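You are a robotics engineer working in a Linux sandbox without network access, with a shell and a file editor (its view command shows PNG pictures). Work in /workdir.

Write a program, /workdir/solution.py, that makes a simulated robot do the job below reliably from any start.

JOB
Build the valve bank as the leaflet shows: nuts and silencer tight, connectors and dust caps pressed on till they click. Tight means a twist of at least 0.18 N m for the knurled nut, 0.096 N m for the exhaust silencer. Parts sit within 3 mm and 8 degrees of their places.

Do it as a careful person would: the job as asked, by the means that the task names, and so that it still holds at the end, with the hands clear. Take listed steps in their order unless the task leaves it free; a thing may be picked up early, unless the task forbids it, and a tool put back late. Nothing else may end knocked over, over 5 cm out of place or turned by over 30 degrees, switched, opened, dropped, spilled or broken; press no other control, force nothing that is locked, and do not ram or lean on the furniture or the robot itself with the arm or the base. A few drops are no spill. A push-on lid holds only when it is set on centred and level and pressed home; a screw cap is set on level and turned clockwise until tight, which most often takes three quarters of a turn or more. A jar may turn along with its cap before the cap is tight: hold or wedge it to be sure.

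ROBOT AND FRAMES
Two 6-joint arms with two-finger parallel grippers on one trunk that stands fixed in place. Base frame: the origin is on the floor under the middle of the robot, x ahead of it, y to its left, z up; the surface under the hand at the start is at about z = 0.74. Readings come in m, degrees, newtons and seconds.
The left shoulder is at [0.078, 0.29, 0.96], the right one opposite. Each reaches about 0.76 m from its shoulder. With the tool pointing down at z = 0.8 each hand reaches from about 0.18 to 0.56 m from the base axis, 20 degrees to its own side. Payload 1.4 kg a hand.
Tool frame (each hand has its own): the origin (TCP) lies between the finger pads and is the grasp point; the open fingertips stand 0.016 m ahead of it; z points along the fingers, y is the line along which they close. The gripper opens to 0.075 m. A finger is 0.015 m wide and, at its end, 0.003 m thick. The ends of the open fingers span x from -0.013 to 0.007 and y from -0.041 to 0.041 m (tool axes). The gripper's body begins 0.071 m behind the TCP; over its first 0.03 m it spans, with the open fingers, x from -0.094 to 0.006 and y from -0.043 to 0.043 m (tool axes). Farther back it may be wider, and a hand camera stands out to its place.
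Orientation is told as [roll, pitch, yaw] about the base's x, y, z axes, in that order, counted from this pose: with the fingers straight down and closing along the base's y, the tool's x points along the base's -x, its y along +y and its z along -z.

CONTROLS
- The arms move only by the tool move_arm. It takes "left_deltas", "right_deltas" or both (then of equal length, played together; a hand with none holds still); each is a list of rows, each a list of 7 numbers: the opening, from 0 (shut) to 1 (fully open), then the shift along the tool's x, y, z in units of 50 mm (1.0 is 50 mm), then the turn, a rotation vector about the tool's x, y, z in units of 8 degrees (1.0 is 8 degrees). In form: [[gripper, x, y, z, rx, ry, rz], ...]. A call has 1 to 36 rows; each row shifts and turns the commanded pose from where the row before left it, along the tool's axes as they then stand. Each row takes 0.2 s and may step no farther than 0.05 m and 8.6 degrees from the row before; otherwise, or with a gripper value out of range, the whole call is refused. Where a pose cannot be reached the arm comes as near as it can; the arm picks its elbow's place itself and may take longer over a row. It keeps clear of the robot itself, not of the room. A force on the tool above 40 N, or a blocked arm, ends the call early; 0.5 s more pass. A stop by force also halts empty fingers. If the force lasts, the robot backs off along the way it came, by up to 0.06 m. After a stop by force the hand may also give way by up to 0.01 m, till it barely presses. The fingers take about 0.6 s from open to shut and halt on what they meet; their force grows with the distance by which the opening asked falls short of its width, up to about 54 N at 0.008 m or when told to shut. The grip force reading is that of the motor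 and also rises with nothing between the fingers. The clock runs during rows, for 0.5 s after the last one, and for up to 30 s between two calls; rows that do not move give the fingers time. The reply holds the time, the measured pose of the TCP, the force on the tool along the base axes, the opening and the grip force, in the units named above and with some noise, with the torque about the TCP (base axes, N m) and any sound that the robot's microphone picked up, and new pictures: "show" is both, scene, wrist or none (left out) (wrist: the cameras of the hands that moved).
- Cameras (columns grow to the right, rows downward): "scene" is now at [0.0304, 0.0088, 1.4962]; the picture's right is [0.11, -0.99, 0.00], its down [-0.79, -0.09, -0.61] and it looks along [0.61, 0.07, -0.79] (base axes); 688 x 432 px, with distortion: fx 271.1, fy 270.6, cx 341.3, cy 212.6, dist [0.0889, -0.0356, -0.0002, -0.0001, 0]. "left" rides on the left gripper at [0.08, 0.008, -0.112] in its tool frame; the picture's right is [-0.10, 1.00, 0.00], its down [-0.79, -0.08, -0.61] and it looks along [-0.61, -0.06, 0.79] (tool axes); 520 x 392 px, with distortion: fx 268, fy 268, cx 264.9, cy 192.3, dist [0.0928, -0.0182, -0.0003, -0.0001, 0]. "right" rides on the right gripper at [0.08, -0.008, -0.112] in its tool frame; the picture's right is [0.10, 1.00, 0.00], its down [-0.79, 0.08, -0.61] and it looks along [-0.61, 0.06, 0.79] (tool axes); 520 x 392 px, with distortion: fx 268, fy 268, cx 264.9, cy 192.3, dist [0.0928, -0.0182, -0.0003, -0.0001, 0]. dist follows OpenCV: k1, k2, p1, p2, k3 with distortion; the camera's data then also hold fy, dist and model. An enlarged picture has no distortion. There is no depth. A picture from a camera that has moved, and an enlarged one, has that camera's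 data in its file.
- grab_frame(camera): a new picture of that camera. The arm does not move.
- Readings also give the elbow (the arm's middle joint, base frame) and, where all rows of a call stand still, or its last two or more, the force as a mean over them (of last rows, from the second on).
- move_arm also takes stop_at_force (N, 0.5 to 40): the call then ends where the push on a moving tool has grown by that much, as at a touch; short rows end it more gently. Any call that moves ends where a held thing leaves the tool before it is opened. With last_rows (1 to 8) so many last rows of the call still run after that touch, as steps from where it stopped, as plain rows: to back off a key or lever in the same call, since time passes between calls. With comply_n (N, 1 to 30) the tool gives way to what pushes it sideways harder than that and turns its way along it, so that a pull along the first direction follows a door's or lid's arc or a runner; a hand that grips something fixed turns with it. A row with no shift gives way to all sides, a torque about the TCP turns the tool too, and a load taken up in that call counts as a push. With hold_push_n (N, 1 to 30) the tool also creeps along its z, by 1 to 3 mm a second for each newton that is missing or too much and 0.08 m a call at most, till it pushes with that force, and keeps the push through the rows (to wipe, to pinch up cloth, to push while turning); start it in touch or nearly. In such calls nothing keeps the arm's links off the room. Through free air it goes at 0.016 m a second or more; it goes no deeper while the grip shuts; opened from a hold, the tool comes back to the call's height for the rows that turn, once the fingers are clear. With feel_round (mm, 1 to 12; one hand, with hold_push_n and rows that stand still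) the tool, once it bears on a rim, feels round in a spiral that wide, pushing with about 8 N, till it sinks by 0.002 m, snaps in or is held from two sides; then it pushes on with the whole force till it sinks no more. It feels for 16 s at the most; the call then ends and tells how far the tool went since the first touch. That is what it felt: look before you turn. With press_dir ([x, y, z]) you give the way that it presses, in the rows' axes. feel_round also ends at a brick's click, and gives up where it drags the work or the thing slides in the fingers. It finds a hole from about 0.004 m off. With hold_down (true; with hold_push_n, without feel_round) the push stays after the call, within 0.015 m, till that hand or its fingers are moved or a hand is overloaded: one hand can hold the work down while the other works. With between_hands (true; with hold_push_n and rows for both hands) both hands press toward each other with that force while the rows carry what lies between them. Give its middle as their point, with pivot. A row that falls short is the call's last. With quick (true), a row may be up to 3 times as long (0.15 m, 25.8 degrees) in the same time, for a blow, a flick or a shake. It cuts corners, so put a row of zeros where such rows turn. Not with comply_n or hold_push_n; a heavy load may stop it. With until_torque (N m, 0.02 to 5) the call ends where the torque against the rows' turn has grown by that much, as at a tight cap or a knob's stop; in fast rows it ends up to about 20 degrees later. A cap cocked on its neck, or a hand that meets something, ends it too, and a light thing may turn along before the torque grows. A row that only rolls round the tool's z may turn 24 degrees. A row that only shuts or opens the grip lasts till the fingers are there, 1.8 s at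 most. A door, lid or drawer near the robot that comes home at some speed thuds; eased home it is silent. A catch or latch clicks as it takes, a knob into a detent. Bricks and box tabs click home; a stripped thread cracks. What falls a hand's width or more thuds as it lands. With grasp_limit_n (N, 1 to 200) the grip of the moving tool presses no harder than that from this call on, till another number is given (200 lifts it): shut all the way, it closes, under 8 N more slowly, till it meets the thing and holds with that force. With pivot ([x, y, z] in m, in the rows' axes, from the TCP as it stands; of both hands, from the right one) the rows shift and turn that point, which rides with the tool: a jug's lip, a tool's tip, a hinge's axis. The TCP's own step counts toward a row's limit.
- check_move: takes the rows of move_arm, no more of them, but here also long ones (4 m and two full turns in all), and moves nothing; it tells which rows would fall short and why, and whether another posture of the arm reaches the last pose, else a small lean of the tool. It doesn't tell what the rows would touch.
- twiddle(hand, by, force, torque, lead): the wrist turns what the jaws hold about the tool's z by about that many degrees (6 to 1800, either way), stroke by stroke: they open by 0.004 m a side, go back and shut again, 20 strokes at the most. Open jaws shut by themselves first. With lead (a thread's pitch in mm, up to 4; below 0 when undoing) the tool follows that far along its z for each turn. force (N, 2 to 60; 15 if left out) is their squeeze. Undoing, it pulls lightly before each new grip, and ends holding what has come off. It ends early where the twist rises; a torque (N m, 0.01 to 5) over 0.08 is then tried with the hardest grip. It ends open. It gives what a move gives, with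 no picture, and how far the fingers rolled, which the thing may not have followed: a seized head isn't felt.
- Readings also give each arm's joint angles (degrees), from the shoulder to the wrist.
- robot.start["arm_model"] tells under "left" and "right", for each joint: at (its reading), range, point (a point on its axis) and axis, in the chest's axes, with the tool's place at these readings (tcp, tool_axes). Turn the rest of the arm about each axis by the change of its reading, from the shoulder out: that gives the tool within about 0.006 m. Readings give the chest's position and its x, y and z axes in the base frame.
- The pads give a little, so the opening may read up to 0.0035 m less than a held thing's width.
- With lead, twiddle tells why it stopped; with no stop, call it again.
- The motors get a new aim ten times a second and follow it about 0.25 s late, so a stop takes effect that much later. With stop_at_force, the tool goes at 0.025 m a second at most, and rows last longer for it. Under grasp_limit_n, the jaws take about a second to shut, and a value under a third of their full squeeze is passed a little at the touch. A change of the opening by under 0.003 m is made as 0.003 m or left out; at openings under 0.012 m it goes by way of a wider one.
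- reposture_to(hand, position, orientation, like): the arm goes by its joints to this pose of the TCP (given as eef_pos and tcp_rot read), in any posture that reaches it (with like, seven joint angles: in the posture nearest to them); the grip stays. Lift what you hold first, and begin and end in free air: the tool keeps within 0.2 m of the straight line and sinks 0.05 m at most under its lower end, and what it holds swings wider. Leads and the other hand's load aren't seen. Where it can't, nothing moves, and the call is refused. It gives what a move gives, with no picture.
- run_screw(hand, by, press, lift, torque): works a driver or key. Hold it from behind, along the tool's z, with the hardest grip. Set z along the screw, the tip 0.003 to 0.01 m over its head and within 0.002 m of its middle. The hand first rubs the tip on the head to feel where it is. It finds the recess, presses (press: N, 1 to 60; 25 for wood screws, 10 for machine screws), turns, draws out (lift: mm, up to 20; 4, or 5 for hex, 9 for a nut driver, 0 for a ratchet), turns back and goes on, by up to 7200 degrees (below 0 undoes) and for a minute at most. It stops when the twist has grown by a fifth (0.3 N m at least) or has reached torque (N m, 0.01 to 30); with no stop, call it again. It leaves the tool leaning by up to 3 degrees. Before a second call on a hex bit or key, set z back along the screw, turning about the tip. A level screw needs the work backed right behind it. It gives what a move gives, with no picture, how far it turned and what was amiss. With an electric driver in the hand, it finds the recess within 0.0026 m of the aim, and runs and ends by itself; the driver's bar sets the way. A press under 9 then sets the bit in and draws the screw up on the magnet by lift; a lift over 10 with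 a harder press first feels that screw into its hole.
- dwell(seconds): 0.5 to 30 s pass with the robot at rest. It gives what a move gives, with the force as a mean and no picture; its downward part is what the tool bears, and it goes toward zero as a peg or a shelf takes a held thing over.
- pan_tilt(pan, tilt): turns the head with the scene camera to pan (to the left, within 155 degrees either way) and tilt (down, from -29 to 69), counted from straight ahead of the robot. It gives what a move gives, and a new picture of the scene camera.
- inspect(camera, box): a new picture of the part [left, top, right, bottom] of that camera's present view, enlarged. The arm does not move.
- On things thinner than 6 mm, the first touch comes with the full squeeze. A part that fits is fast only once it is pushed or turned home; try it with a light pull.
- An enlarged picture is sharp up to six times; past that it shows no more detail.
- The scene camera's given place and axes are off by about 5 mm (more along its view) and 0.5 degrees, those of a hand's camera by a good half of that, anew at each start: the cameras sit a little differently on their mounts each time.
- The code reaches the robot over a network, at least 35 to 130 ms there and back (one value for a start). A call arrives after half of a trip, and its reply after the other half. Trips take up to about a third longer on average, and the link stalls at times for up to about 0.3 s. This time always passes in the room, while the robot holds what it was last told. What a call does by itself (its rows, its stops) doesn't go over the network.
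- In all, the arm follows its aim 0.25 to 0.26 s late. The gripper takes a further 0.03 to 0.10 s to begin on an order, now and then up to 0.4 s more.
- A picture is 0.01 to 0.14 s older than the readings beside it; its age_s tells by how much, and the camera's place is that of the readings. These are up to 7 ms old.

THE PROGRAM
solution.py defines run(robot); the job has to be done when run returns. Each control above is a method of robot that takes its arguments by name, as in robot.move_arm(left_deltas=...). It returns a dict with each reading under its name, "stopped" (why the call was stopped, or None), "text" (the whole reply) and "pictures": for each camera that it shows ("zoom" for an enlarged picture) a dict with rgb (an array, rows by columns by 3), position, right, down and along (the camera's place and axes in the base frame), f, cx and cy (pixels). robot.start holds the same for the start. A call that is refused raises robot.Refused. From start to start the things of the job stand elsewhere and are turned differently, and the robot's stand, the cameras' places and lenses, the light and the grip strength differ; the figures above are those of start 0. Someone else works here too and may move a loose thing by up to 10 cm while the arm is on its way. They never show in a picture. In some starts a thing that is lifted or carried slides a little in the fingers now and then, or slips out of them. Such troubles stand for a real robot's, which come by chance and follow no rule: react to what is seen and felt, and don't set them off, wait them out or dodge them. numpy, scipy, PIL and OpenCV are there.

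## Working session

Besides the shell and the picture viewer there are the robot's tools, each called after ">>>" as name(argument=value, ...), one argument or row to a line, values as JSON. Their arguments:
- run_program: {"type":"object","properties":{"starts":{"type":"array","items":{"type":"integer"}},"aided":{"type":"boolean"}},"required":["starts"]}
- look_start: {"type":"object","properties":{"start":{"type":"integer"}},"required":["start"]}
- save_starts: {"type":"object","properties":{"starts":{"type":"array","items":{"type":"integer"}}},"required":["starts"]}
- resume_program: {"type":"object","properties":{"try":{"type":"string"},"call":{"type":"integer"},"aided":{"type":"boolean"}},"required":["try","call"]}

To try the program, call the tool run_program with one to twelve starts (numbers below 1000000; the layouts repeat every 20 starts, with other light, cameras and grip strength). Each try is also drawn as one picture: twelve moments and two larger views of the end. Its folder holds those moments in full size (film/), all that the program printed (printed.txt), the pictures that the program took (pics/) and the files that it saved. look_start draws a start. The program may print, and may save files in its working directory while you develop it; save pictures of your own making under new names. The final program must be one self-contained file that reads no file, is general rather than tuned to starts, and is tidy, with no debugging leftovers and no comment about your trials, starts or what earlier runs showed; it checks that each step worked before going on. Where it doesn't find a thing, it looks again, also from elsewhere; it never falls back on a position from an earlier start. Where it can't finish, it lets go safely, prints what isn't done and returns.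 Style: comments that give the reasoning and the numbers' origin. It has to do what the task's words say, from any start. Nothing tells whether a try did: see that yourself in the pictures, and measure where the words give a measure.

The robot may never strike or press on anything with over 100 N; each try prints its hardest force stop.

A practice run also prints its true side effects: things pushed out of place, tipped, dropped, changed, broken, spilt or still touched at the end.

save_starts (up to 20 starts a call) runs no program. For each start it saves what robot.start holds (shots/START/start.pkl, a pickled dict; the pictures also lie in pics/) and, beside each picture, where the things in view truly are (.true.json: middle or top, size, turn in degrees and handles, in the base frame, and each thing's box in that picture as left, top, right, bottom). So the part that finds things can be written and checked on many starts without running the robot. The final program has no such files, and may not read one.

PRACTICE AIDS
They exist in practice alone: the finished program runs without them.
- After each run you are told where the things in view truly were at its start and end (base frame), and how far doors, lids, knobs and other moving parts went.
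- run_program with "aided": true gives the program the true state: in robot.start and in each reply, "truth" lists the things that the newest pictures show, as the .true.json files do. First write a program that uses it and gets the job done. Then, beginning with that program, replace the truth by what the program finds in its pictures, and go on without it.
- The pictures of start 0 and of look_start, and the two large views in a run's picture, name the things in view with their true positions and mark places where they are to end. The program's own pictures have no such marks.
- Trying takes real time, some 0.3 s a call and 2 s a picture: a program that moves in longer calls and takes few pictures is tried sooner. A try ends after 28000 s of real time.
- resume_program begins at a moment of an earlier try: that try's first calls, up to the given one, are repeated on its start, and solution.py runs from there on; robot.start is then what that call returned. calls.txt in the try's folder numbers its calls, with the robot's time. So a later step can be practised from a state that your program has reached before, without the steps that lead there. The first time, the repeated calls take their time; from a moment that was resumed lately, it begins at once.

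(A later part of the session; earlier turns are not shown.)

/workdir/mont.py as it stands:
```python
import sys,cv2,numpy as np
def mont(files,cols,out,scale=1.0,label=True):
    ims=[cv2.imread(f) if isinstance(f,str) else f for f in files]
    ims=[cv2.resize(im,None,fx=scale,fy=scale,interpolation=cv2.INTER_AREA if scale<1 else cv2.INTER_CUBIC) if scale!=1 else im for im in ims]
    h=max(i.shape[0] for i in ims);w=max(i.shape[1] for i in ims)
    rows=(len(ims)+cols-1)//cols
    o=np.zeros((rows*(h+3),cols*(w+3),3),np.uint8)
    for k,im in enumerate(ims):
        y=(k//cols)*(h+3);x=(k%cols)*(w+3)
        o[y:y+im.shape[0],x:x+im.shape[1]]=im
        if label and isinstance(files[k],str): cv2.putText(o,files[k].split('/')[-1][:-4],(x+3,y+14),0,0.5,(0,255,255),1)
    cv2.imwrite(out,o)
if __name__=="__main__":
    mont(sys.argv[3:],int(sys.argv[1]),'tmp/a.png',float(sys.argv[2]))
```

>>> run_program(
  starts=[2,4],
)

```text
start 2: the program crashed; ended at 60 s after 53 calls; force stops 0; side effects: bank silencer is still touched; picture: runs/020_start2/film.png
truly, at the start (base frame, m): steel spacer middle [0.442, 0.372, 0.752], turned -98.0 degrees; seal ring middle [0.502, 0.364, 0.752], turned -98.0 degrees; solenoid coil middle [0.593, 0.351, 0.77], turned -98.0 degrees; steel spacer middle [0.432, 0.301, 0.752], turned -98.0 degrees; seal ring middle [0.492, 0.292, 0.752], turned -98.0 degrees; solenoid coil middle [0.583, 0.28, 0.77], turned -98.0 degrees; steel spacer middle [0.422, 0.23, 0.752], turned -98.0 degrees; seal ring middle [0.482, 0.221, 0.752], turned -98.0 degrees; solenoid coil middle [0.573, 0.208, 0.77], turned -98.0 degrees; knurled nut middle [0.52, -0.246, 0.754], turned -77.0 degrees; valve connector middle [0.585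, -0.231, 0.763], turned -77.0 degrees; dust cap middle [0.462, -0.26, 0.755], turned -77.0 degrees; knurled nut middle [0.537, -0.316, 0.754], turned -77.0 degrees; valve connector middle [0.602, -0.301, 0.763], turned -77.0 degrees; dust cap middle [0.479, -0.33, 0.755], turned -77.0 degrees; knurled nut middle [0.553, -0.386, 0.754], turned -77.0 degrees
truly, at the end (base frame, m): steel spacer middle [0.442, 0.372, 0.752], turned -98.0 degrees; seal ring middle [0.502, 0.364, 0.752], turned -98.0 degrees; solenoid coil middle [0.593, 0.351, 0.77], turned -98.0 degrees; steel spacer middle [0.432, 0.301, 0.752], turned -98.0 degrees; seal ring middle [0.492, 0.292, 0.752], turned -98.0 degrees; solenoid coil middle [0.583, 0.28, 0.77], turned -98.0 degrees; steel spacer middle [0.422, 0.23, 0.752], turned -98.0 degrees; seal ring middle [0.482, 0.221, 0.752], turned -98.0 degrees; solenoid coil middle [0.573, 0.208, 0.77], turned -98.0 degrees; knurled nut middle [0.52, -0.246, 0.754], turned -77.0 degrees; valve connector middle [0.585, -0.231, 0.763], turned -77.0 degrees; dust cap middle [0.462, -0.26, 0.755], turned -77.0 degrees; knurled nut middle [0.537, -0.316, 0.754], turned -77.0 degrees; valve connector middle [0.602, -0.301, 0.763], turned -77.0 degrees; dust cap middle [0.479, -0.33, 0.755], turned -77.0 degrees; knurled nut middle [0.553, -0.386, 0.754], turned -77.0 degrees
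Traceback (most recent call last):
  File "solution.py", line 1544, in run
    job.fit(step);checkpoint(step.name.replace(' ','_'),robot,job)
    ~~~~~~~^^^^^^
  File "solution.py", line 1387, in fit
    self.finish(hand, step, seat)
    ~~~~~~~~~~~^^^^^^^^^^^^^^^^^^
  File "solution.py", line 1392, in finish
    self.screw(hand, step, seat)
    ~~~~~~~~~~^^^^^^^^^^^^^^^^^^
  File "solution.py", line 1431, in screw
    hand.grip(opening)
    ~~~~~~~~~^^^^^^^^^
  File "solution.py", line 937, in grip
    self.send([self.aim] * 2, **options)
    ~~~~~~~~~^^^^^^^^^^^^^^^^^^^^^^^^^^^
  File "solution.py", line 1511, in _logged
    try: _send(self,aims,*a,**k)
         ~~~~~^^^^^^^^^^^^^^^^^^
  File "solution.py", line 892, in send
    raise Mishap(self.stopped or "a pose was out of reach")
<run_path>.Mishap: stopped in row 2 (right hand): the arm was blocked (hand on something outside); the commanded pose is now the measured one

start 4: the program crashed; ended at 1689 s after 1147 calls; force stops 0; side effects: none; picture: runs/020_start4/film.png
truly, at the start (base frame, m): steel spacer middle [0.361, 0.34, 0.752], turned -74.0 degrees; seal ring middle [0.419, 0.356, 0.752], turned -74.0 degrees; solenoid coil middle [0.507, 0.381, 0.77], turned -74.0 degrees; steel spacer middle [0.38, 0.27, 0.752], turned -74.0 degrees; seal ring middle [0.438, 0.287, 0.752], turned -74.0 degrees; solenoid coil middle [0.527, 0.311, 0.77], turned -74.0 degrees; steel spacer middle [0.4, 0.201, 0.752], turned -74.0 degrees; seal ring middle [0.457, 0.217, 0.752], turned -74.0 degrees; solenoid coil middle [0.546, 0.242, 0.77], turned -74.0 degrees; knurled nut middle [0.505, -0.31, 0.754], turned -97.0 degrees; valve connector middle [0.571, -0.318, 0.763], turned -97.0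 degrees; dust cap middle [0.446, -0.303, 0.755], turned -97.0 degrees; knurled nut middle [0.497, -0.382, 0.754], turned -97.0 degrees; valve connector middle [0.563, -0.39, 0.763], turned -97.0 degrees; dust cap middle [0.437, -0.375, 0.755], turned -97.0 degrees; knurled nut middle [0.488, -0.453, 0.754], turned -97.0 degrees
truly, at the end (base frame, m): steel spacer middle [0.495, 0.062, 0.782], turned -84.0 degrees; seal ring middle [0.495, 0.062, 0.833], turned -86.0 degrees; solenoid coil middle [0.512, 0.062, 0.809], turned -91.0 degrees; steel spacer middle [0.495, -0.01, 0.782], turned -67.0 degrees; seal ring middle [0.495, -0.01, 0.833], turned -74.0 degrees; solenoid coil middle [0.512, -0.01, 0.809], turned -91.0 degrees; steel spacer middle [0.495, -0.082, 0.782], turned -55.0 degrees; seal ring middle [0.495, -0.082, 0.833], turned -77.0 degrees; solenoid coil middle [0.512, -0.082, 0.809], turned -91.0 degrees; knurled nut middle [0.495, -0.082, 0.843], turned -55.0 degrees; valve connector middle [0.571, -0.318, 0.763], turned -97.0 degrees; dust cap middle [0.458, -0.082, 0.79], turned -97.0 degrees; knurled nut middle [0.495, -0.01, 0.843], turned -48.0 degrees; valve connector middle [0.563, -0.39, 0.763], turned -97.0 degrees; dust cap middle [0.458, -0.01, 0.79], turned -86.0 degrees; knurled nut middle [0.495, 0.062, 0.843], turned -44.0 degrees
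Traceback (most recent call last):
  File "solution.py", line 1544, in run
    job.fit(step);checkpoint(step.name.replace(' ','_'),robot,job)
    ~~~~~~~^^^^^^
  File "solution.py", line 1387, in fit
    self.finish(hand, step, seat)
    ~~~~~~~~~~~^^^^^^^^^^^^^^^^^^
  File "solution.py", line 1392, in finish
    self.screw(hand, step, seat)
    ~~~~~~~~~~^^^^^^^^^^^^^^^^^^
  File "solution.py", line 1425, in screw
    reached, tight = self.stroke(hand, step, axis, yaw, end, height, idle)
                     ~~~~~~~~~~~^^^^^^^^^^^^^^^^^^^^^^^^^^^^^^^^^^^^^^^^^^
  File "solution.py", line 1471, in stroke
    hand.send(hand.between(hand.aim, aims[0], 10) + aims[1:] + aims[-1:])
    ~~~~~~~~~^^^^^^^^^^^^^^^^^^^^^^^^^^^^^^^^^^^^^^^^^^^^^^^^^^^^^^^^^^^^
  File "solution.py", line 1511, in _logged
    try: _send(self,aims,*a,**k)
         ~~~~~^^^^^^^^^^^^^^^^^^
  File "solution.py", line 892, in send
    raise Mishap(self.stopped or "a pose was out of reach")
<run_path>.Mishap: stopped in row 12 (right hand): the held thing left the tool; the commanded pose is now the measured one
```

```bash
cd /workdir && tail -40 runs/020_start2/log.txt | cut -c1-250; echo ------; tail -70 runs/020_start4/log.txt | cut -c1-220
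```

```text
bank [489.49 -10.3  778.  ] seal ring [495. 363.] 0; blue coil [560. 282.] -8; seal ring [485. 292.] 0; seal ring [476. 221.] -0; green coil [550. 210.] -8; nut [ 515. -246.] -0; nut [ 549. -386.] -0; spacer [416. 229.] 0; nut [ 532. -316.] -0; silen
==== silencer [11] 0.0
choose 14.3 right [ 661. -285.] tilt 35 yaws -18 0
calibrate right 0.9638009049773756 [ 0.67 -0.07 -3.33 -0.05 -0.31 -0.18]
  bank p14 True 0.79 1527 [-4.25 -3.75 -2.21 -0.34  1.91  1.99]
  bank p15 True 0.79 967 [-0.35 -1.15 -0.63 -0.23  0.1   0.17]
  bank p16 True 0.79 1562 [-0.21 -0.73  0.19  0.08 -0.05 -0.05]
  board p17 0.64 1689 [ 0.05  0.33  1.    0.09 -0.04 -0.01] [-0.05 -1.18 -0.21 -0.09  0.04  0.16]
  board p18 0.67 1423 [ 1.06 -0.05  1.32  0.13 -0.21  0.01] [-0.53 -1.86 -0.35 -0.12  0.16  0.1 ]
  renew [-1.43  1.18 -5.88 -0.32  0.6   0.1 ] [-0.43  0.38 -3.18 -0.25  0.35  0.12]
  part p19 0.94 444 [ 0.22 -0.21 -0.13 -0.12  0.01  1.46]
  part p20 0.94 448 [ 0.08 -0.16  0.2  -0.04  0.05 -0.17]
  settle True [ 0.11 -0.49  0.16]
  load p21 0.97 312 [-1.    0.95  1.61  0.26  0.33  0.11] w 17.2
  bank p22 True 0.81 882 [-0.27  0.84  0.56  0.06 -0.14  0.07]
  bank p23 True 0.86 994 [1.11 0.71 0.12 0.1  0.05 0.11]
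  load p24 0.96 309 [ 0.19  0.02 -0.1  -0.03  0.12  0.05] w 17.2
    z18.1 push 0.0 [-0.21  1.51 18.99] [0. 0.] [ 0.5 -0.9  0.3]
    z11.1 push 0.0 [-0.79  1.12 12.48] [ 0.14 -0.98] [0.4 0.  0.1]
    z9.6 push 0.0 [-1.17  0.89 10.77] [ 0.65 -1.71] [0.4 0.4 1.2]
    z9.6 push 0.0 [-0.48 -0.33 10.78] [ 1.41 -2.29] [0.1 0.1 1.1]
    z8.1 push 0.0 [-0.66 -0.37  8.85] [ 1.72 -2.07] [-0.7  0.6  0.7]
    z6.6 push 0.0 [-0.24 -0.16  7.69] [ 2.14 -1.83] [-0.8  0.3  0.2]
    z5.1 push 0.0 [0.65 0.13 7.05] [ 2.3  -1.73] [-1.2 -0.1  0.4]
    z3.6 push 0.0 [0.94 0.46 6.75] [ 1.88 -1.81] [-1.   0.3  2.1]
    z3.6 push 0.0 [0.99 0.48 6.75] [ 1.27 -2.11] [0.1 0.7 1.9]
    z2.1 push 0.0 [0.97 0.45 6.77] [ 0.62 -2.43] [0.1 0.3 3.8]
    z2.1 push 0.7 [0.43 0.62 5.19] [-0.02 -2.72] [-1.6 -1.1 -0.7]
  stroke 15 50 -70
     -70 [-0.55 -0.65  4.45] tz 0.06 raw 0.07 twist 0.00 lag [ 0.81 -0.6   0.72] [-1.7 -1.7  0.2] w 17.2
   [53] stops so far: 1 | stopped in row 2 (right hand): the arm was blocked (hand on something outside); the commanded pose is now the measured one
------
  part p197 0.79 446 [ 0.67  0.5  -0.08 -0.03  0.04 -0.  ]
  part p198 0.87 454 [-0.2   0.3   0.22  0.01  0.02 -0.  ]
  settle True [0.15 0.16 0.45]
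  load p199 0.93 342 [-0.89 -0.11 -0.3  -0.11  0.12  0.  ] w 25.0
  bank p200 True 0.6 3025 [-0.9   0.46  0.47 -0.09  0.11  0.11]
  bank p201 True 0.59 2992 [ 0.13 -0.16  0.11 -0.01  0.01  0.01]
  load p202 0.92 342 [-0.05 -0.03  0.06  0.07 -0.02 -0.  ] w 25.0
    z22.4 push 0.0 [-2.07 -0.41 24.91] [0. 0.] [0.4 0.5 0.3]
    z13.5 push 0.0 [ 0.24 -0.48 17.04] [1.35 0.27] [-0.4  0.4  1. ]
    z12.0 push 0.0 [ 0.94  0.4  14.44] [1.19 0.58] [0.7 0.7 0. ]
    z12.0 push 0.0 [-0.53 -0.53 12.4 ] [0.57 0.32] [0.8 0.9 0.5]
    z10.5 push 0.0 [-0.3  -0.34 12.3 ] [0.92 0.67] [ 0.2 -1.1 -0.3]
    z9.0 push 0.0 [ 0.12  0.57 11.54] [1.11 0.89] [ 0.3  1.3 -0.4]
    z7.5 push 0.0 [0.36 0.44 9.26] [1.04 0.52] [-0.2 -0.3 -0.2]
    z-0.7 push 0.0 [0.51 0.34 8.22] [0.81 0.24] [5.5 2.8 3.7]
  stroke 15 70 -70
     -70 [ 0.53 -0.08  6.97] tz 0.04 raw 0.04 twist 0.00 lag [ 1.32 -0.19  0.56] [-3.6 -0.1  0.1] w 24.7
  renew [-0.47 -0.69 -1.86 -0.24  0.34  0.5 ] [-0.97  0.21 -1.76 -0.21  0.43  0.42]
  bank p203 True 0.57 2223 [-0.3  -1.    1.3  -0.06  0.28  0.03]
  fitted p204 right nut 0.82 456 [ 0.57 -1.76  8.47] lean 0.7 yaw -70.0
   settle True [1039] [ 0.41  0.82 -1.43]
     -70 [ 2.02 -0.85  6.53] tz 0.08 raw 0.09 twist 0.03 lag [ 0.52 -0.16  0.2 ] [-10.2  -5.7  -0.1] w 25.0
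   settle True [1044] [ 0.16  0.22 -1.61]
     -70 [ 1.49 -0.29  7.65] tz 0.09 raw 0.08 twist 0.00 lag [ 0.62 -0.45  0.73] [-8.1 -4.9  0.2] w 24.5
   settle True [1049] [-0.49  0.75 -1.48]
     -70 [ 1.75 -0.06  6.78] tz 0.06 raw 0.06 twist -0.01 lag [ 0.63 -0.26  0.09] [-4.1 -3.1 -0.5] w 25.0
   settle True [1055] [ 0.14  0.16 -0.87]
     -70 [ 1.49 -0.12  6.03] tz 0.01 raw 0.01 twist -0.05 lag [ 1.2  -0.18  0.6 ] [-3.4 -2.2  1.2] w 25.0
  renew [-0.79  0.83 -2.37 -0.11  0.35  0.22] [-0.19  0.33 -1.87 -0.14  0.26  0.19]
  bank p205 True 0.58 2211 [ 0.28 -1.24  1.16 -0.07  0.2  -0.09]
  fitted p206 right nut 0.83 456 [ 0.64 -1.67  6.53] lean 0.6 yaw -70.4
   settle True [1065] [ 0.35 -0.07 -0.58]
     -70 [ 1.48 -0.64  4.6 ] tz 0.07 raw 0.07 twist 0.00 lag [ 0.96 -0.46  0.53] [-4.  -2.7  0.2] w 24.5
   settle True [1072] [0.39 0.7  0.81]
     -70 [1.52 0.56 5.21] tz 0.03 raw 0.03 twist -0.03 lag [ 0.11 -0.36  0.15] [-1.5 -0.2  1.1] w 25.2
   settle True [1077] [-0.69 -0.93 -1.59]
     -70 [1.47 0.16 4.5 ] tz 0.05 raw 0.05 twist -0.01 lag [ 0.63 -0.26  0.61] [-4.  -1.7 -0.2] w 24.7
   settle True [1083] [-1.22 -0.67 -1.05]
     -70 [1.11 1.28 3.86] tz 0.12 raw 0.12 twist 0.07 lag [ 0.6  -0.36 -0.09] [-9.6 -6.4  0.7] w 24.5
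  renew [-0.25 -0.9  -0.6   0.03  0.37  0.66] [-0.65  0.6  -1.4   0.16  0.13  0.41]
  bank p207 True 0.58 2193 [-0.29 -0.38  0.59 -0.03  0.22 -0.05]
  fitted p208 right nut 0.82 456 [ 0.49 -1.86  4.69] lean 0.6 yaw -70.4
   settle True [1094] [-0.74 -0.49 -0.18]
     -70 [ 0.99 -0.41  3.39] tz 0.03 raw 0.03 twist -0.03 lag [-0.02 -0.13  0.29] [-4.7 -1.7  0.6] w 25.2
   settle True [1099] [-0.68  0.22  0.17]
     -70 [ 1.67 -0.3   3.76] tz 0.00 raw 0.00 twist -0.04 lag [ 0.1  -0.18  0.36] [5.3 3.1 1.6] w 24.7
   settle True [1104] [-0.41  0.19 -0.79]
     -70 [1.33 0.55 3.2 ] tz 0.07 raw 0.07 twist 0.02 lag [ 0.51 -0.29  0.34] [-3.  -1.1  0.4] w 24.7
   settle True [1109] [-0.55 -0.25 -1.  ]
     -70 [0.67 0.85 1.97] tz 0.09 raw 0.09 twist 0.03 lag [ 0.22 -0.14 -0.02] [-6.4 -4.1 -0.1] w 25.2
  renew [-0.65  0.58 -1.23  0.13  0.31  0.39] [-0.35 -0.02 -1.03  0.13  0.31  0.39]
  bank p209 True 0.57 2151 [ 0.06 -0.89  0.82 -0.03  0.18  0.  ]
  fitted p210 right nut 0.82 456 [ 0.64 -1.5   2.53] lean 0.6 yaw -70.4
   settle True [1118] [ 0.16  1.02 -1.74]
     -70 [ 1.79 -0.81  1.15] tz 0.09 raw 0.09 twist 0.03 lag [ 0.42 -0.46  0.53] [-3.  -2.2  0.9] w 24.5
  renew [ 0.25  0.   -1.03  0.2   0.16  0.46] [ 0.05  0.2  -1.13  0.2   0.16  0.46]
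  bank p211 True 0.6 2138 [-0.21 -0.38  0.4  -0.04  0.11 -0.03]
  fitted p212 right nut 0.84 456 [ 0.62 -1.57  2.05] lean 0.6 yaw -70.4
   settle True [1126] [ 0.18  0.8  -1.61]
     -70 [ 1.93 -0.34  1.02] tz 0.05 raw 0.05 twist -0.01 lag [ 0.81 -0.41  0.41] [-3.5 -2.1  0. ] w 25.0
  renew [-0.82  0.06 -2.56 -0.24  0.41  0.59] [-0.82  0.06 -2.56 -0.24  0.41  0.59]
  bank p213 True 0.58 2153 [ 0.38 -0.65  0.86 -0.09  0.12 -0.07]
  fitted p214 right nut 0.82 456 [ 0.65 -1.47  1.63] lean 0.6 yaw -70.4
   settle True [1135] [-0.46  0.94 -0.39]
     -70 [ 0.92  0.17 -0.34] tz 0.28 raw 0.29 twist 0.23 lag [ 1.26 -0.23  1.36] [-10.8  -6.6  -0.6] w 24.7
  renew [-1.08 -0.65 -1.26  0.18  0.35  0.53] [-1.38  1.15 -1.16  0.18  0.35  0.53]
  bank p215 True 0.55 2114 [-0.18 -0.12 -0.01 -0.07  0.41  0.06]
  fitted p216 right nut 0.86 456 [ 0.89 -1.53  1.39] lean 0.8 yaw -70.4
   settle True [1145] [0.13 0.33 1.74]
   [1147] stopped in row 12 (right hand): the held thing left the tool; the commanded pose is now the measured one
```

```bash
cd /workdir && cat dev.py && cat src/30_models.py && cat src/45_find.py | head -80
```

```text
import functools,math,pickle,json,glob,sys,time
import numpy as np,cv2
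from scipy.spatial import ConvexHull
from scipy.spatial.transform import Rotation
for _f in sorted(glob.glob('/workdir/src/*.py')): exec(compile(open(_f).read(),_f,'exec'))
from mont import mont
np.set_printoptions(suppress=True,precision=2,linewidth=180)
def load(f):
    j=json.load(open(f[:-4]+'.json'));j['rgb']=cv2.imread(f)[...,::-1];return Picture(j)
def overlay(pic,items,s=2,flip=True,gam=0.7,blockers=()):
    im=cv2.resize(((pic.rgb[...,::-1]/255.)**gam*255).astype(np.uint8),None,fx=s,fy=s,interpolation=cv2.INTER_CUBIC)
    for shape,at in items:
        idx,P,T=visible_edges(pic,shape,at,blockers)
        if not len(idx): continue
        px,n=edge_normals(pic,at,P[idx],T[idx]);o,w=pic.nearest_edges(px,n,2)
        for p,oo,ww in zip(px,o,w):
            cv2.circle(im,tuple(np.round(((p+.5)*s-.5)*8).astype(int)),7,(0,255,0) if ww>0.1 and abs(oo)<1 else (255,0,255),-1,cv2.LINE_AA,3)
    return im[::-1,::-1].copy() if flip else im
def log(*a): print(*a)
def g6(v): return np.round(np.asarray(v)*[1,1,1,57.3,57.3,57.3],2)
class Fake:
    pics=0;n=0
def rundir(run): return glob.glob('/workdir/runs/%s*'%run)[0]
def restore(run,name,robot=Fake()):
    class U(pickle.Unpickler):
        def persistent_load(s,i): return robot if i=='robot' else [k for k in KINDS if k.name==i[5:]][0] if i[:5]=='kind:' else globals()[i[4:]]
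    return U(open(rundir(run)+'/ck_%s.pkl'%name,'rb')).load()[1]
def picfile(run,k): return [x for x in sorted(glob.glob(rundir(run)+'/pics/*.png'),key=lambda x:int(x.split('/')[-1].split('_')[0])) if '/000_' not in x][k-1]
def pic(run,k): return load(picfile(run,k))
# ---------------------------------------------------------------- the things
# Sizes were measured by fitting these shapes to close pictures from several sides.
# The bank's frame: origin on the block's top at the middle tube, x away from its label, y left.

TABLE_Z = 744.0
MAT_Z = 748.0
BLOCK_Z = 778.0
STATIONS = (72.0, 0.0, -72.0)       # y of the three tubes, from the left
TUBE_TOP = 71.0
NIPPLE_X, NIPPLE_TOP = -37.0, 14.0
EXHAUST = (-22.2, -123.9)
PLUG_X, PLUG_Z = 37.0, 30.0         # where a connector sits, in its coil's frame


def bank_shape(step):
    s = Shape(step)
    s.box(-60.25, 59.65, -179.4, 139.35, -34, -30.8, foot=False)
    # The block's edges are bevelled: in front its lower rim shows, at the back its upper one.
    s.loop(np.array([(-52.05, -148, -0.3), (-52.05, 108, -0.3), (29.6, 108, 0), (29.6, -148, 0)]))
    s.solid([(x, y, z) for y in (-148, 108) for x, z in ((-52.05, -0.3), (29.6, 0), (-52.05, -31), (29.6, -31))])
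    s.circle(5.3, 0, *EXHAUST)
    for y in STATIONS:
        s.lathe([(4.96, 0), (4.96, 58.1)], 0, y)
        s.lathe([(4.05, 58.7), (4.05, 69.8), (2.9, 70.9)], 0, y, foot=False)
        for side in (1, -1):
            s.lathe([(2, 0), (2, 19)], 10, y + side * 20.8, foot=False)
        s.prism(hexagon(17), [(0.85, 0), (3.9, 0), (4.85, 0.95)], NIPPLE_X, y)
        s.lathe([(5.95, 4.85), (5.95, 12.9), (4.95, 13.9)], NIPPLE_X, y, foot=False).circle(2.85, 13.9, NIPPLE_X, y)
    for side in (1, -1):            # the clamps only hide things
        s.solid([(x, -20 + side * y, z) for x in (-15, 15) for y in (120, 151) for z in (-0.5, 10)])
        s.solid([(x, -20 + side * y, z) for x in (-15, 15) for y in (127, 151) for z in (-31, 0)])
    return s


def washer_shape(step, radius, height, bore):
    profile = [(radius - 0.55, 0), (radius, 0.55), (radius, height - 0.62), (radius - 0.62, height)]
    return Shape(step).lathe(profile).circle(bore, height)


def cap_shape(step):
    return Shape(step).lathe([(8.45, 0), (9, 0.55), (9, 13.3), (8.28, 14)]).circle(9, 9.9).circle(9, 11.15)


def coil_shape(step):
    s = Shape(step).box(-18.1, 17.8, -18, 18, 0, 42).circle(5.25, 42).circle(10.5, 42)
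    s.loop(np.array([(-18.2, y, z) for y, z in ((13.2, 10.1), (13.2, 32.55), (-13.2, 32.55), (-13.2, 10.1))]))
    s.box(16, 49.8, -16.1, 16.1, 1.8, 30, 2.05)
    s.box(27.9, 46.1, -9.1, 9.1, 30, 34.8, foot=False)
    for y in (5, -5):
        s.box(32, 38, y - 0.5, y + 0.5, 34.8, 44, foot=False)
    return s.box(41.5, 42.5, -3, 3, 34.8, 44, foot=False)


def connector_shape(step):
    s = Shape(step).prism(square(28), [(0, 0), (15, 0)])
    s.prism([(45 * k, 18.95 if k % 2 else 14) for k in range(8)], [(16.2, 0), (28.85, 0)])
    top = np.array([(x, y, 30.05) for x, y in ((12.8, 12.8), (-12.8, 12.8), (-12.8, -12.8), (12.8, -12.8))])
    s.loop(top).solid(np.vstack([top, top * (1, 1, 0.5)])).circle(3.95, 30.4)
    gland = Shape(step).lathe([(7.5, 14), (7.5, 26)], foot=False)
    return s.add(gland, pose((0, 0, 17), turn((0, math.pi / 2, 0))))


def silencer_shape(step):
    """The origin is at the underside of the hexagon, two of whose flats face along y; the stub is left out."""
    s = Shape(step).prism(hexagon(18.25, 30), [(0, 1), (1, 0), (8, 0), (9, 1)])
    return s.lathe([(7.97, 10), (6.2, 27.05), (5.2, 28.05)])


FINGERTIP = np.array([5.5, 0.0, 16.0])      # the fingers' farthest corner, in the tool's frame
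FULL_OPENING = 75.0


def finger_outline():
    """The outline of the fully open fingers, as the hand's camera sees it."""
    s = Shape(1.0)
    for side in (1, -1):
        for path in ([(7, 0, 13.7), (7, 2.8, 13.7)],
                     [(7, 2.2, 13.7), (7, 7.0, -12.9), (7, 22.6, -50.2)],
                     [(-6.85, 0, 12.75), (-17.45, 0, 0.75), (-38.6, 0, -32.2)]):
            path = (np.array(path) + (0, FULL_OPENING / 2, 0)) * (1, side, 1)
            for a, b in zip(path, path[1:]):
                s.line(a, b)
    return s


@functools.lru_cache(maxsize=None)
def gripper_solids(opening, with_camera=False):
    s = Shape().solid([(x, y, z) for x in (-94, 7) for y in (-75, 75) for z in (-60, -100)])
    if with_camera:
        s.solid([(x, y, z) for x in (0, 105) for y in (-32, 32) for z in (-95, -140)])
    sections = [(16, 5.5, 4, 2.3), (12.8, 7, -7, 2.6), (0.75, 7, -17.5, 4.8), (-13, 7, -27, 7.1), (-62, 7, -60, 31)]
    for side in (1, -1):
        for part in (sections[:4], sections[3:]):
            s.solid([(x, side * (opening / 2 + y), z) for z, front, back, thick in part for x in (front, back) for y in (0, thick)])
    return s


# ---------------------------------------------------------------- the kinds of part

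class Kind:
    """What the robot knows of a kind of part. Its frame has the origin in the middle of its underside."""

    def __init__(self, name, make, height, width, hold, squeeze, top, period=0, stand=0.0, pitch=0.0, black=()):
        self.name = name
        self.shape, self.rough = make(0.6 if height < 29 else 0.9), make(1.5)
        self.height, self.width = height, width
        self.hold = np.array(hold, float)       # where the fingertips grip it
        self.squeeze = squeeze                  # newtons
        self.top = top                          # rings of colour on its top: (inner, outer radius, colour)
        self.period = period                    # degrees after which it looks the same; 0 if round
        self.stand = stand                      # height of its origin over the board
        self.pitch = pitch                      # of its thread
        self.black = np.reshape(black, (-1, 3))    # places on it that are black and tell its front from its back
        self.middle = np.array([0, 0, height / 2])


def washer(name, radius, height, bore, squeeze, colour, pitch=0.0):
    return Kind(name, lambda step: washer_shape(step, radius, height, bore), height, 2 * radius,
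                (-1.5, 0, 2.2), squeeze, [(0, bore - 1.5, "shade"), (bore + 2, radius - 2, colour)], pitch=pitch)


def coil(colour):
    return Kind(colour + " coil", coil_shape, 42, 36, (4, 0, 22), 30,
                [(0, 3.5, "shade"), (6.5, 9, "grey"), (12, 16, colour)], period=360)


SILENCER = Kind("silencer", silencer_shape, 28, 18.25, (-1.5, 0, 2.5), 20, [(0, 4, "brown")], period=60, stand=10, pitch=1.0)
CAP = Kind("dust cap", cap_shape, 14, 18, (-1.5, 0, 3), 20, [(0, 7, "yellow")])
SPACER = washer("spacer", 14, 9, 5.3, 20, "steel")
COILS = [coil(colour) for colour in ("black", "blue", "green")]     # from the left, as on the leaflet
RING = washer("seal ring", 12.5, 8, 5.3, 10, "red")
NUT = washer("nut", 13, 13, 4.3, 25, "brass", pitch=1.25)
CONNECTOR = Kind("connector", connector_shape, 30, 28, (0, 0, 17), 45, [(0, 2.5, "orange"), (6, 11, "grey")], period=360,
                 black=[(x, 6.5 * math.cos(a), 17 + 6.5 * math.sin(a)) for x in (19, 22, 25) for a in np.arange(0, 6.2, 0.4)])
KINDS = [SILENCER, CAP, SPACER, *COILS, RING, NUT, CONNECTOR]


class Part:
    def __init__(self, kind, at):
        self.kind, self.at = kind, at


# ---------------------------------------------------------------- finding the parts from the head

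# Hue (degrees), saturation and value, with the block's top taken as white. The ranges lie round
# what the head camera showed in several lights; the boards have value 0.8, the bench hue 171.
ANY = (-999, 999)
COLOURS = {
    "shade": (ANY, ANY, (0, 0.55)),
    "black": (ANY, (0, 0.45), (0, 0.42)),
    "grey": (ANY, (0, 0.22), (0.45, 0.88)),
    "steel": (ANY, (0, 0.2), (0.8, 1.25)),
    "red": ((-15, 14), (0.5, 1), (0.5, 9)),
    "orange": ((15, 36), (0.45, 1), (0.8, 9)),
    "brown": ((18, 37), (0.45, 1), (0.35, 1)),
    "brass": ((35, 47), (0.5, 0.78), (0.68, 1.08)),
    "yellow": ((43, 58), (0.7, 1), (0.92, 9)),
    "green": ((115, 153), (0.38, 1), (0.45, 9)),
    "blue": ((205, 240), (0.45, 1), (0.55, 9)),
}


def to_hsv(rgb):
    hsv = cv2.cvtColor(np.float32(rgb).reshape(1, -1, 3), cv2.COLOR_RGB2HSV).reshape(rgb.shape)
    hsv[..., 0] = wrapped(hsv[..., 0] - 120) + 120          # keep the reds together
    return hsv


def has_colour(hsv, name):
    return np.all([(hsv[..., k] >= low) & (hsv[..., k] <= high) for k, (low, high) in enumerate(COLOURS[name])], axis=0)


def coverage(picture, shape, at):
    """How well the shape's edges lie on edges of the picture, 0 to 1."""
    index, points, tangents = visible_edges(picture, shape, at)
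    if len(index) < 20:
        return 0.0
```

```bash
cd /workdir && cat src/10_geom.py src/20_shape.py src/40_fit.py
```

```text
# ---------------------------------------------------------------- poses
# Lengths are millimetres throughout; a pose is a 4 x 4 matrix.

UP = np.array([0.0, 0.0, 1.0])
TOOL_DOWN = np.diag([-1.0, 1.0, -1.0])      # tool axes at roll = pitch = yaw = 0


def unit(v):
    return v / np.linalg.norm(v, axis=-1, keepdims=True)


def turn(vector):
    """Rotation matrix of a rotation vector in radians."""
    return cv2.Rodrigues(np.asarray(vector, float))[0]


def turn_vector(rot):
    return Rotation.from_matrix(rot).as_rotvec()


def yawed(degrees):
    return turn(math.radians(degrees) * UP)


def pose(position=(0, 0, 0), rot=None):
    out = np.eye(4)
    out[:3, 3] = position
    if rot is not None:
        out[:3, :3] = rot
    return out


def inverse(a):
    return pose(-a[:3, :3].T @ a[:3, 3], a[:3, :3].T)


def carry(a, points):
    """Points of the frame a, told in a's parent frame."""
    return np.asarray(points, float) @ a[:3, :3].T + a[:3, 3]


def nudged(a, step, about=None):
    """The pose shifted by step[:3] and turned by step[3:] about a point (its origin by default)."""
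    about = a[:3, 3] if about is None else np.asarray(about, float)
    rot = turn(step[3:])
    return pose(about + rot @ (a[:3, 3] - about) + step[:3], rot @ a[:3, :3])


def raised(a, height):
    return pose(a[:3, 3] + height * UP, a[:3, :3])


def spun(a, degrees):
    """The pose turned about its own z."""
    return a @ pose(rot=yawed(degrees))


def gap(a, b):
    """The step that takes pose a to pose b."""
    return np.r_[b[:3, 3] - a[:3, 3], turn_vector(b[:3, :3] @ a[:3, :3].T)]


def tidy_rot(rot):
    u, _, v = np.linalg.svd(rot)
    return u @ v


def yaw_of(a):
    return math.degrees(math.atan2(a[1, 0] - a[0, 1], a[0, 0] + a[1, 1]))


def lean_of(a):
    """Degrees between the pose's z and the vertical."""
    return math.degrees(math.acos(np.clip(a[2, 2], -1, 1)))


def wrapped(degrees, period=360.0):
    return (degrees + period / 2) % period - period / 2


# ---------------------------------------------------------------- shapes

class Shape:
    """A rigid thing as a camera sees it: points on its edges, and convex solids that hide them."""

    def __init__(self, step=1.0):
        self.step = step                    # spacing of the edge points
        self.points = np.zeros((0, 3))
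        self.tangents = np.zeros((0, 3))
        self.cones = []                     # x, y, r0, z0, r1, z1: their outline depends on the view
        self.solids = []                    # (planes, centre, radius)

    def _edge(self, points, tangents):
        self.points = np.vstack([self.points, points])
        self.tangents = np.vstack([self.tangents, tangents])

    def line(self, a, b):
        a, b = np.array(a, float), np.array(b, float)
        count = int(np.linalg.norm(b - a) / self.step - 0.63)      # keep off the corners
        if count > 0:
            share = (np.arange(count) + 1.0) / (count + 1)
            self._edge(a + share[:, None] * (b - a), np.tile(unit(b - a), (count, 1)))
        return self

    def loop(self, corners):
        for a, b in zip(corners, np.roll(corners, -1, axis=0)):
            self.line(a, b)
        return self

    def circle(self, r, z, x=0.0, y=0.0):
        angle = np.linspace(0, 2 * np.pi, max(12, int(2 * np.pi * r / self.step + 0.37)), endpoint=False)
        c, s = np.cos(angle), np.sin(angle)
        self._edge(np.c_[x + r * c, y + r * s, z + 0 * c], np.c_[-s, c, 0 * c])
        return self

    def solid(self, corners):
        """The convex hull of the corners hides what lies behind it."""
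        corners = np.array(corners, float)
        planes = np.unique(ConvexHull(corners).equations.round(5), axis=0)
        centre = (corners.min(axis=0) + corners.max(axis=0)) / 2
        self.solids.append((planes, centre, np.linalg.norm(corners - centre, axis=1).max()))
        return self

    def prism(self, sides, levels, x=0.0, y=0.0, foot=True):
        """Upright prism. sides: (direction in degrees, distance); levels: (z, inset), for chamfers."""
        angle, reach = np.array(sides, float).T
        normals = np.c_[np.cos(np.radians(angle)), np.sin(np.radians(angle))]
        pairs = np.stack([normals, np.roll(normals, -1, axis=0)], axis=1)
        loops = []
        for z, inset in levels:
            corners = np.linalg.solve(pairs, np.c_[reach, np.roll(reach, -1)][..., None] - inset)[..., 0]
            loops.append(np.c_[corners + (x, y), np.full(len(corners), z)])
        for corners in loops[0 if foot else 1:]:
            self.loop(corners)
        for lower, upper in zip(loops, loops[1:]):
            for a, b in zip(lower, upper):
                self.line(a, b)
        return self.solid(np.vstack(loops))

    def box(self, x0, x1, y0, y1, z0, z1, chamfer=0.0, foot=True):
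        levels = [(z0, 0), (z1 - chamfer, 0), (z1, chamfer)] if chamfer else [(z0, 0), (z1, 0)]
        return self.prism([(0, x1), (90, y1), (180, -x0), (270, -y0)], levels, foot=foot)

    def lathe(self, profile, x=0.0, y=0.0, foot=True):
        """Upright turned body with a convex profile of (r, z), from the bottom up."""
        for r, z in profile[0 if foot else 1:]:
            self.circle(r, z, x, y)
        self.cones += [(x, y, *a, *b) for a, b in zip(profile, profile[1:]) if b[1] - a[1] > 2]
        angle = np.radians(np.arange(0, 360, 18))
        return self.solid([(x + r * math.cos(a), y + r * math.sin(a), z) for r, z in profile for a in angle])

    def add(self, other, at):
        """Take in another shape; its turned bodies keep their outline only if it stands upright."""
        self._edge(carry(at, other.points), other.tangents @ at[:3, :3].T)
        if at[2, 2] > 0.999:
            for x, y, r0, z0, r1, z1 in other.cones:
                x, y, z = carry(at, (x, y, 0))
                self.cones.append((x, y, r0, z0 + z, r1, z1 + z))
        for planes, centre, radius in other.solids:
            normals = planes[:, :3] @ at[:3, :3].T
            self.solids.append((np.c_[normals, planes[:, 3] - normals @ at[:3, 3]], carry(at, centre), radius))
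        return self

    def edges(self, eye):
        """All edge points and their tangents for an eye at this place, hidden or not."""
        points, tangents = [self.points], [self.tangents]
        for x, y, r0, z0, r1, z1 in self.cones:
            radius_at_eye = r0 + (r1 - r0) * (eye[2] - z0) / (z1 - z0)
            spread = math.acos(np.clip(radius_at_eye / max(math.hypot(eye[0] - x, eye[1] - y), 1e-6), -1, 1))
            count = max(1, int((z1 - z0) / self.step - 0.63))
            share = (np.arange(count)[:, None] + 1.0) / (count + 1)
            for angle in math.atan2(eye[1] - y, eye[0] - x) + np.array([spread, -spread]):
                a, b = (np.array([x + r * math.cos(angle), y + r * math.sin(angle), z]) for r, z in ((r0, z0), (r1, z1)))
                points.append(a + share * (b - a))
                tangents.append(np.tile(unit(b - a), (count, 1)))
        return np.vstack(points), np.vstack(tangents)

    def hides(self, points, eye, grow=-0.12):
        """Which points lie behind a solid. Solids are shrunk a little, so as not to hide their own edges."""
        hidden = np.zeros(len(points), bool)
        rays = unit(eye - points)
        for planes, centre, radius in self.solids:
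            along = ((centre - points) * rays).sum(axis=1)
            miss = ((centre - points) ** 2).sum(axis=1) - along ** 2
            near = np.flatnonzero(~hidden & (miss < (radius + abs(grow)) ** 2) & (along > -radius))
            if len(near):
                outside = points[near] @ planes[:, :3].T + planes[:, 3] - grow
                rate = rays[near] @ planes[:, :3].T
                cross = -outside / np.where(np.abs(rate) < 1e-9, 1e-9, rate)
                enter = np.where(rate <= -1e-9, cross, 0).max(axis=1)
                leave = np.where(rate > -1e-9, cross, np.inf).min(axis=1)
                hidden[near] = (leave > np.maximum(enter, 0)) & (enter < np.linalg.norm(eye - points[near], axis=1))
        return hidden

    def touches(self, points, margin):
        """Whether any of the points comes within about margin of a solid."""
        return any(((points @ planes[:, :3].T + planes[:, 3]).max(axis=1) < margin).any() for planes, _, _ in self.solids)


def hexagon(across_flats, start=0):
    return [(start + 60 * k, across_flats / 2) for k in range(6)]


def square(side):
    return [(90 * k, side / 2) for k in range(4)]


# ---------------------------------------------------------------- fitting shapes to pictures

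class Picture:
    """One picture with its lens. Points are told in the camera's frame (right, down, along)."""

    def __init__(self, data):
        self.rgb = np.ascontiguousarray(data["rgb"], np.uint8)
        self.height, self.width = self.rgb.shape[:2]
        self.focal = np.array([data["f"], data.get("fy", data["f"])], float)
        self.centre = np.array([data["cx"], data["cy"]]) - 0.5      # cx and cy count from the first pixel's corner
        self.k1, self.k2 = data["dist"][:2] if "dist" in data else (0.0, 0.0)
        self.camera = pose(1000 * np.array(data["position"]),
                           tidy_rot(np.array([data["right"], data["down"], data["along"]]).T))
        self.smooth = cv2.GaussianBlur(self.rgb.astype(np.float32), (0, 0), 0.7)
        # Most pixels lie on plain surfaces, so the median gradient is the grain's.
        self.grain = float(np.median(self._contrast(self.smooth[::3, 2:] - self.smooth[::3, :-2], self.smooth[::3, 1:-1])))

    @staticmethod
    def _contrast(difference, level):
        """Colour difference, raised in the dark, where an edge of the same contrast is fainter."""
        return 10 * np.sqrt(difference ** 2 @ np.ones(3, np.float32) / (level @ np.full(3, 1 / 3, np.float32) + 20))

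    def pixels(self, points):
        flat = points[..., :2] / np.maximum(points[..., 2:], 1e-6)
        r2 = np.minimum((flat ** 2).sum(axis=-1, keepdims=True), 4.0)
        return flat * (1 + self.k1 * r2 + self.k2 * r2 ** 2) * self.focal + self.centre

    def rays(self, pixels):
        bent = (np.asarray(pixels, float) - self.centre) / self.focal
        flat = bent
        for _ in range(6):
            r2 = (flat ** 2).sum(axis=-1, keepdims=True)
            flat = bent / (1 + self.k1 * r2 + self.k2 * r2 ** 2)
        return np.concatenate([flat, np.ones_like(flat[..., :1])], axis=-1)

    def inside(self, pixels, margin=3):
        return ((pixels > margin) & (pixels < (self.width - 1 - margin, self.height - 1 - margin))).all(axis=-1)

    def box_round(self, point, span):
        """The box to enlarge for span mm across at a point; enlarging is sharp up to six times."""
        size = np.array([self.width, self.height], float)
        half = size / 2 * np.clip(span * self.focal[0] / point[2] / self.width, 1 / 6, 0.999)
        middle = np.clip(self.pixels(point), half, size - half)
        return [int(round(v)) for v in (*(middle - half), *(middle + half))]

    def colours(self, pixels):
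        pixels = np.asarray(pixels, np.float32)
        flat = pixels.reshape(len(pixels), -1, 2)
        out = cv2.remap(self.smooth, flat, None, cv2.INTER_LINEAR, borderMode=cv2.BORDER_REPLICATE)
        return out.reshape(pixels.shape[:-1] + (3,))

    def profiles(self, pixels, normals, reach):
        """Edge strength across each pixel's edge, from -reach to reach, averaged over 5 px along it."""
        across = np.arange(-reach - 1, reach + 2)[None, :, None] * normals[:, None]
        along = (normals[:, ::-1] * (-1, 1))[:, None]
        colour = sum(self.colours(pixels[:, None] + across + k * along) for k in (-2, -1, 0, 1, 2)) / 5
        return self._contrast(colour[:, 2:] - colour[:, :-2], colour[:, 1:-1])

    def nearest_edges(self, pixels, normals, reach):
        """Distance from each pixel to the likeliest edge along its normal, and that edge's weight."""
        strength = self.profiles(pixels, normals, reach + 1)
        before, here, after = strength[:, :-2], strength[:, 1:-1], strength[:, 2:]
        floor = 1.2 * self.grain + 1.5
        weight = np.where((here >= before) & (here > after) & (here > floor), 1 - (floor / np.maximum(here, floor)) ** 0.7, 0)
        offset = np.arange(-reach, reach + 1) + 0.5 * (after - before) / np.maximum(2 * here - before - after, 1e-6)
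        best = np.argmax(weight * np.exp(-1.5 * np.minimum(offset / reach, 3) ** 2), axis=1)
        rows = np.arange(len(best))
        return np.clip(offset[rows, best], -reach - 1, reach + 1), weight[rows, best]


def visible_edges(picture, shape, at, blockers=()):
    """Indices of the shape's edge points that this picture shows, with all points and tangents.

    at is the shape's pose in the camera's frame; blockers are (shape, pose, margin) in front of it.
    """
    eye = inverse(at)[:3, 3]
    points, tangents = shape.edges(eye)
    seen = carry(at, points)
    steep = np.linalg.norm(np.cross(unit(points - eye), tangents), axis=1) > 0.25     # not seen end on
    index = np.flatnonzero((seen[:, 2] > 30) & picture.inside(picture.pixels(seen)) & steep)
    for other, other_at, margin in blockers:
        back = inverse(other_at)
        index = index[~other.hides(carry(back, seen[index]), back[:3, 3], margin)]
    return index[~shape.hides(points[index], eye)], points, tangents


def edge_normals(picture, at, points, tangents):
    pixels = picture.pixels(carry(at, points))
    along = unit(picture.pixels(carry(at, points + 0.05 * tangents)) - pixels)
    return pixels, along[:, ::-1] * (1, -1)


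def slide_onto(picture, shape, at, reach, blockers=(), about=(0, 0, 0)):
    """Turn the view so that the shape's edges best cover the picture's, trying all shifts up to reach mm."""
    index, points, tangents = visible_edges(picture, shape, at, blockers)
    if len(index) < 10:
        return at
    index = index[::max(1, len(index) // 500)]
    pixels, normals = edge_normals(picture, at, points[index], tangents[index])
    middle = carry(at, about)
    reach_px = reach * picture.focal[0] / middle[2]
    shrink = max(1.0, reach_px / 20)         # search on a coarser picture when the way is long
    low = np.maximum(pixels.min(axis=0) - reach_px - 4 * shrink, 0).astype(int)
    high = (pixels.max(axis=0) + reach_px + 4 * shrink).astype(int)
    small = picture.smooth[low[1]:high[1], low[0]:high[0]]
    small = cv2.resize(small, None, fx=1 / shrink, fy=1 / shrink, interpolation=cv2.INTER_AREA)
    gx, gy = (cv2.Sobel(small, cv2.CV_32F, *order, scale=0.25) for order in ((1, 0), (0, 1)))
    span = int(reach_px / shrink) + 1
    spots = np.round((pixels - low + 0.5) / shrink - 0.5).astype(int)
    sector = np.round(np.arctan2(normals[:, 1], normals[:, 0]) / np.pi * 8).astype(int) % 8
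    score = np.zeros((2 * span + 1,) * 2, np.float32)
    for k in np.unique(sector):
        c, s = math.cos(k * np.pi / 8), math.sin(k * np.pi / 8)
        # An edge counts only as far as it runs the right way, and a strong one little more than a weak one.
        match = picture._contrast(c * gx + s * gy, small) - picture._contrast(c * gy - s * gx, small)
        match = np.tanh(np.maximum(match, 0) / (2 * picture.grain + 8)).astype(np.float32)
        match = np.pad(cv2.GaussianBlur(match, (0, 0), 1.0), (span, span + 1))
        for u, v in spots[sector == k]:
            score += match[v:v + 2 * span + 1, u:u + 2 * span + 1]
    v, u = np.unravel_index(np.argmax(score), score.shape)
    anchor = np.median(pixels, axis=0)
    a, b = unit(picture.rays([anchor, anchor + (np.array([u, v]) - span) * shrink]))
    return nudged(at, np.r_[0, 0, 0, np.cross(a, b)], (0, 0, 0))


class Fit:
    """A fitted pose, its covariance (steps in the camera's frame) and the share of edge points found."""

    def __init__(self, at, covariance, share, count):
        self.at, self.covariance, self.share, self.count = at, covariance, share, count


def spread(shift, degrees, axes=None):
    """Inverse covariance of a pose from its standard errors along and about the given axes."""
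    weights = np.diag(1 / np.r_[np.broadcast_to(shift, 3), np.radians(np.broadcast_to(degrees, 3))] ** 2)
    both = np.kron(np.eye(2), np.eye(3) if axes is None else axes)
    return both @ weights @ both.T


def fit_shape(pictures, shape, start, prior, trust, blockers=(), reaches=(6, 4, 3, 2, 2)):
    """Pose of a shape in the frame of the camera that took all the pictures.

    The pose is drawn toward prior with the inverse covariance trust. Each round matches the edge
    points to edges within a reach (px), then solves with outliers weighted down.
    """
    at = start
    normal_matrix, found, total = trust, 0, 0
    for reach in reaches:
        matches = []
        for picture in pictures:
            index, points, tangents = visible_edges(picture, shape, at, blockers)
            if len(index):
                pixels, normals = edge_normals(picture, at, points[index], tangents[index])
                offset, weight = picture.nearest_edges(pixels, normals, reach)
                matches.append((picture, points[index], normals, pixels + offset[:, None] * normals, weight))
        for _ in range(3):
            normal_matrix, pull, found, total = trust.copy(), trust @ gap(at, prior), 0, 0
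            for picture, points, normals, targets, weight in matches:
                seen = carry(at, points)
                pixels = picture.pixels(seen)
                error = ((targets - pixels) * normals).sum(axis=1)
                slope = np.stack([((picture.pixels(seen + 0.01 * e) - pixels) * normals).sum(axis=1) / 0.01
                                  for e in np.eye(3)], axis=1)
                jacobian = np.c_[slope, np.cross(seen - at[:3, 3], slope)]
                # An edge is good to 0.3 px and the model to 0.06 mm; neighbours share their errors,
                # so some eight points count as one.
                variance = 0.3 ** 2 + (0.06 * picture.focal[0] / seen[:, 2]) ** 2
                w = weight / (1 + error ** 2 / (variance + (reach / 4) ** 2)) ** 2 / variance / 8
                normal_matrix += jacobian.T @ (w[:, None] * jacobian)
                pull += jacobian.T @ (w * error)
                found += np.count_nonzero((weight > 0.1) & (error ** 2 < 6 * variance))
                total += len(error)
            at = nudged(at, np.linalg.solve(normal_matrix, pull))
    return Fit(at, np.linalg.inv(normal_matrix), found / max(total, 1), total)


def search_shape(picture, shape, prior, covariance, blockers=(), enough=0.7):
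    """Fit a shape from a rough pose: where it is expected and, unless that fits well, wherever it could be."""
    trust = np.linalg.inv(covariance)
    sideways = math.sqrt(np.linalg.eigvalsh(covariance[:2, :2])[-1])
    best = None
    if sideways < 1.5:
        best = fit_shape([picture], shape, prior, prior, trust, blockers)
    twist = math.sqrt(covariance[5, 5])
    for roll in (0, 1, -1, 2, -2) if twist > 0.015 else (0,):
        if best and best.share > enough:
            break
        start = slide_onto(picture, shape, nudged(prior, np.r_[0, 0, 0, 0, 0, roll * twist]), 4 + 3 * sideways, blockers)
        fit = fit_shape([picture], shape, start, prior, trust / 2, blockers, reaches=(12, 10, 8, 6, 4, 3, 2, 2))
        fit = fit_shape([picture], shape, fit.at, prior, trust, blockers, reaches=(2,))
        if not best or fit.share > best.share:
            best = fit
    return best
```

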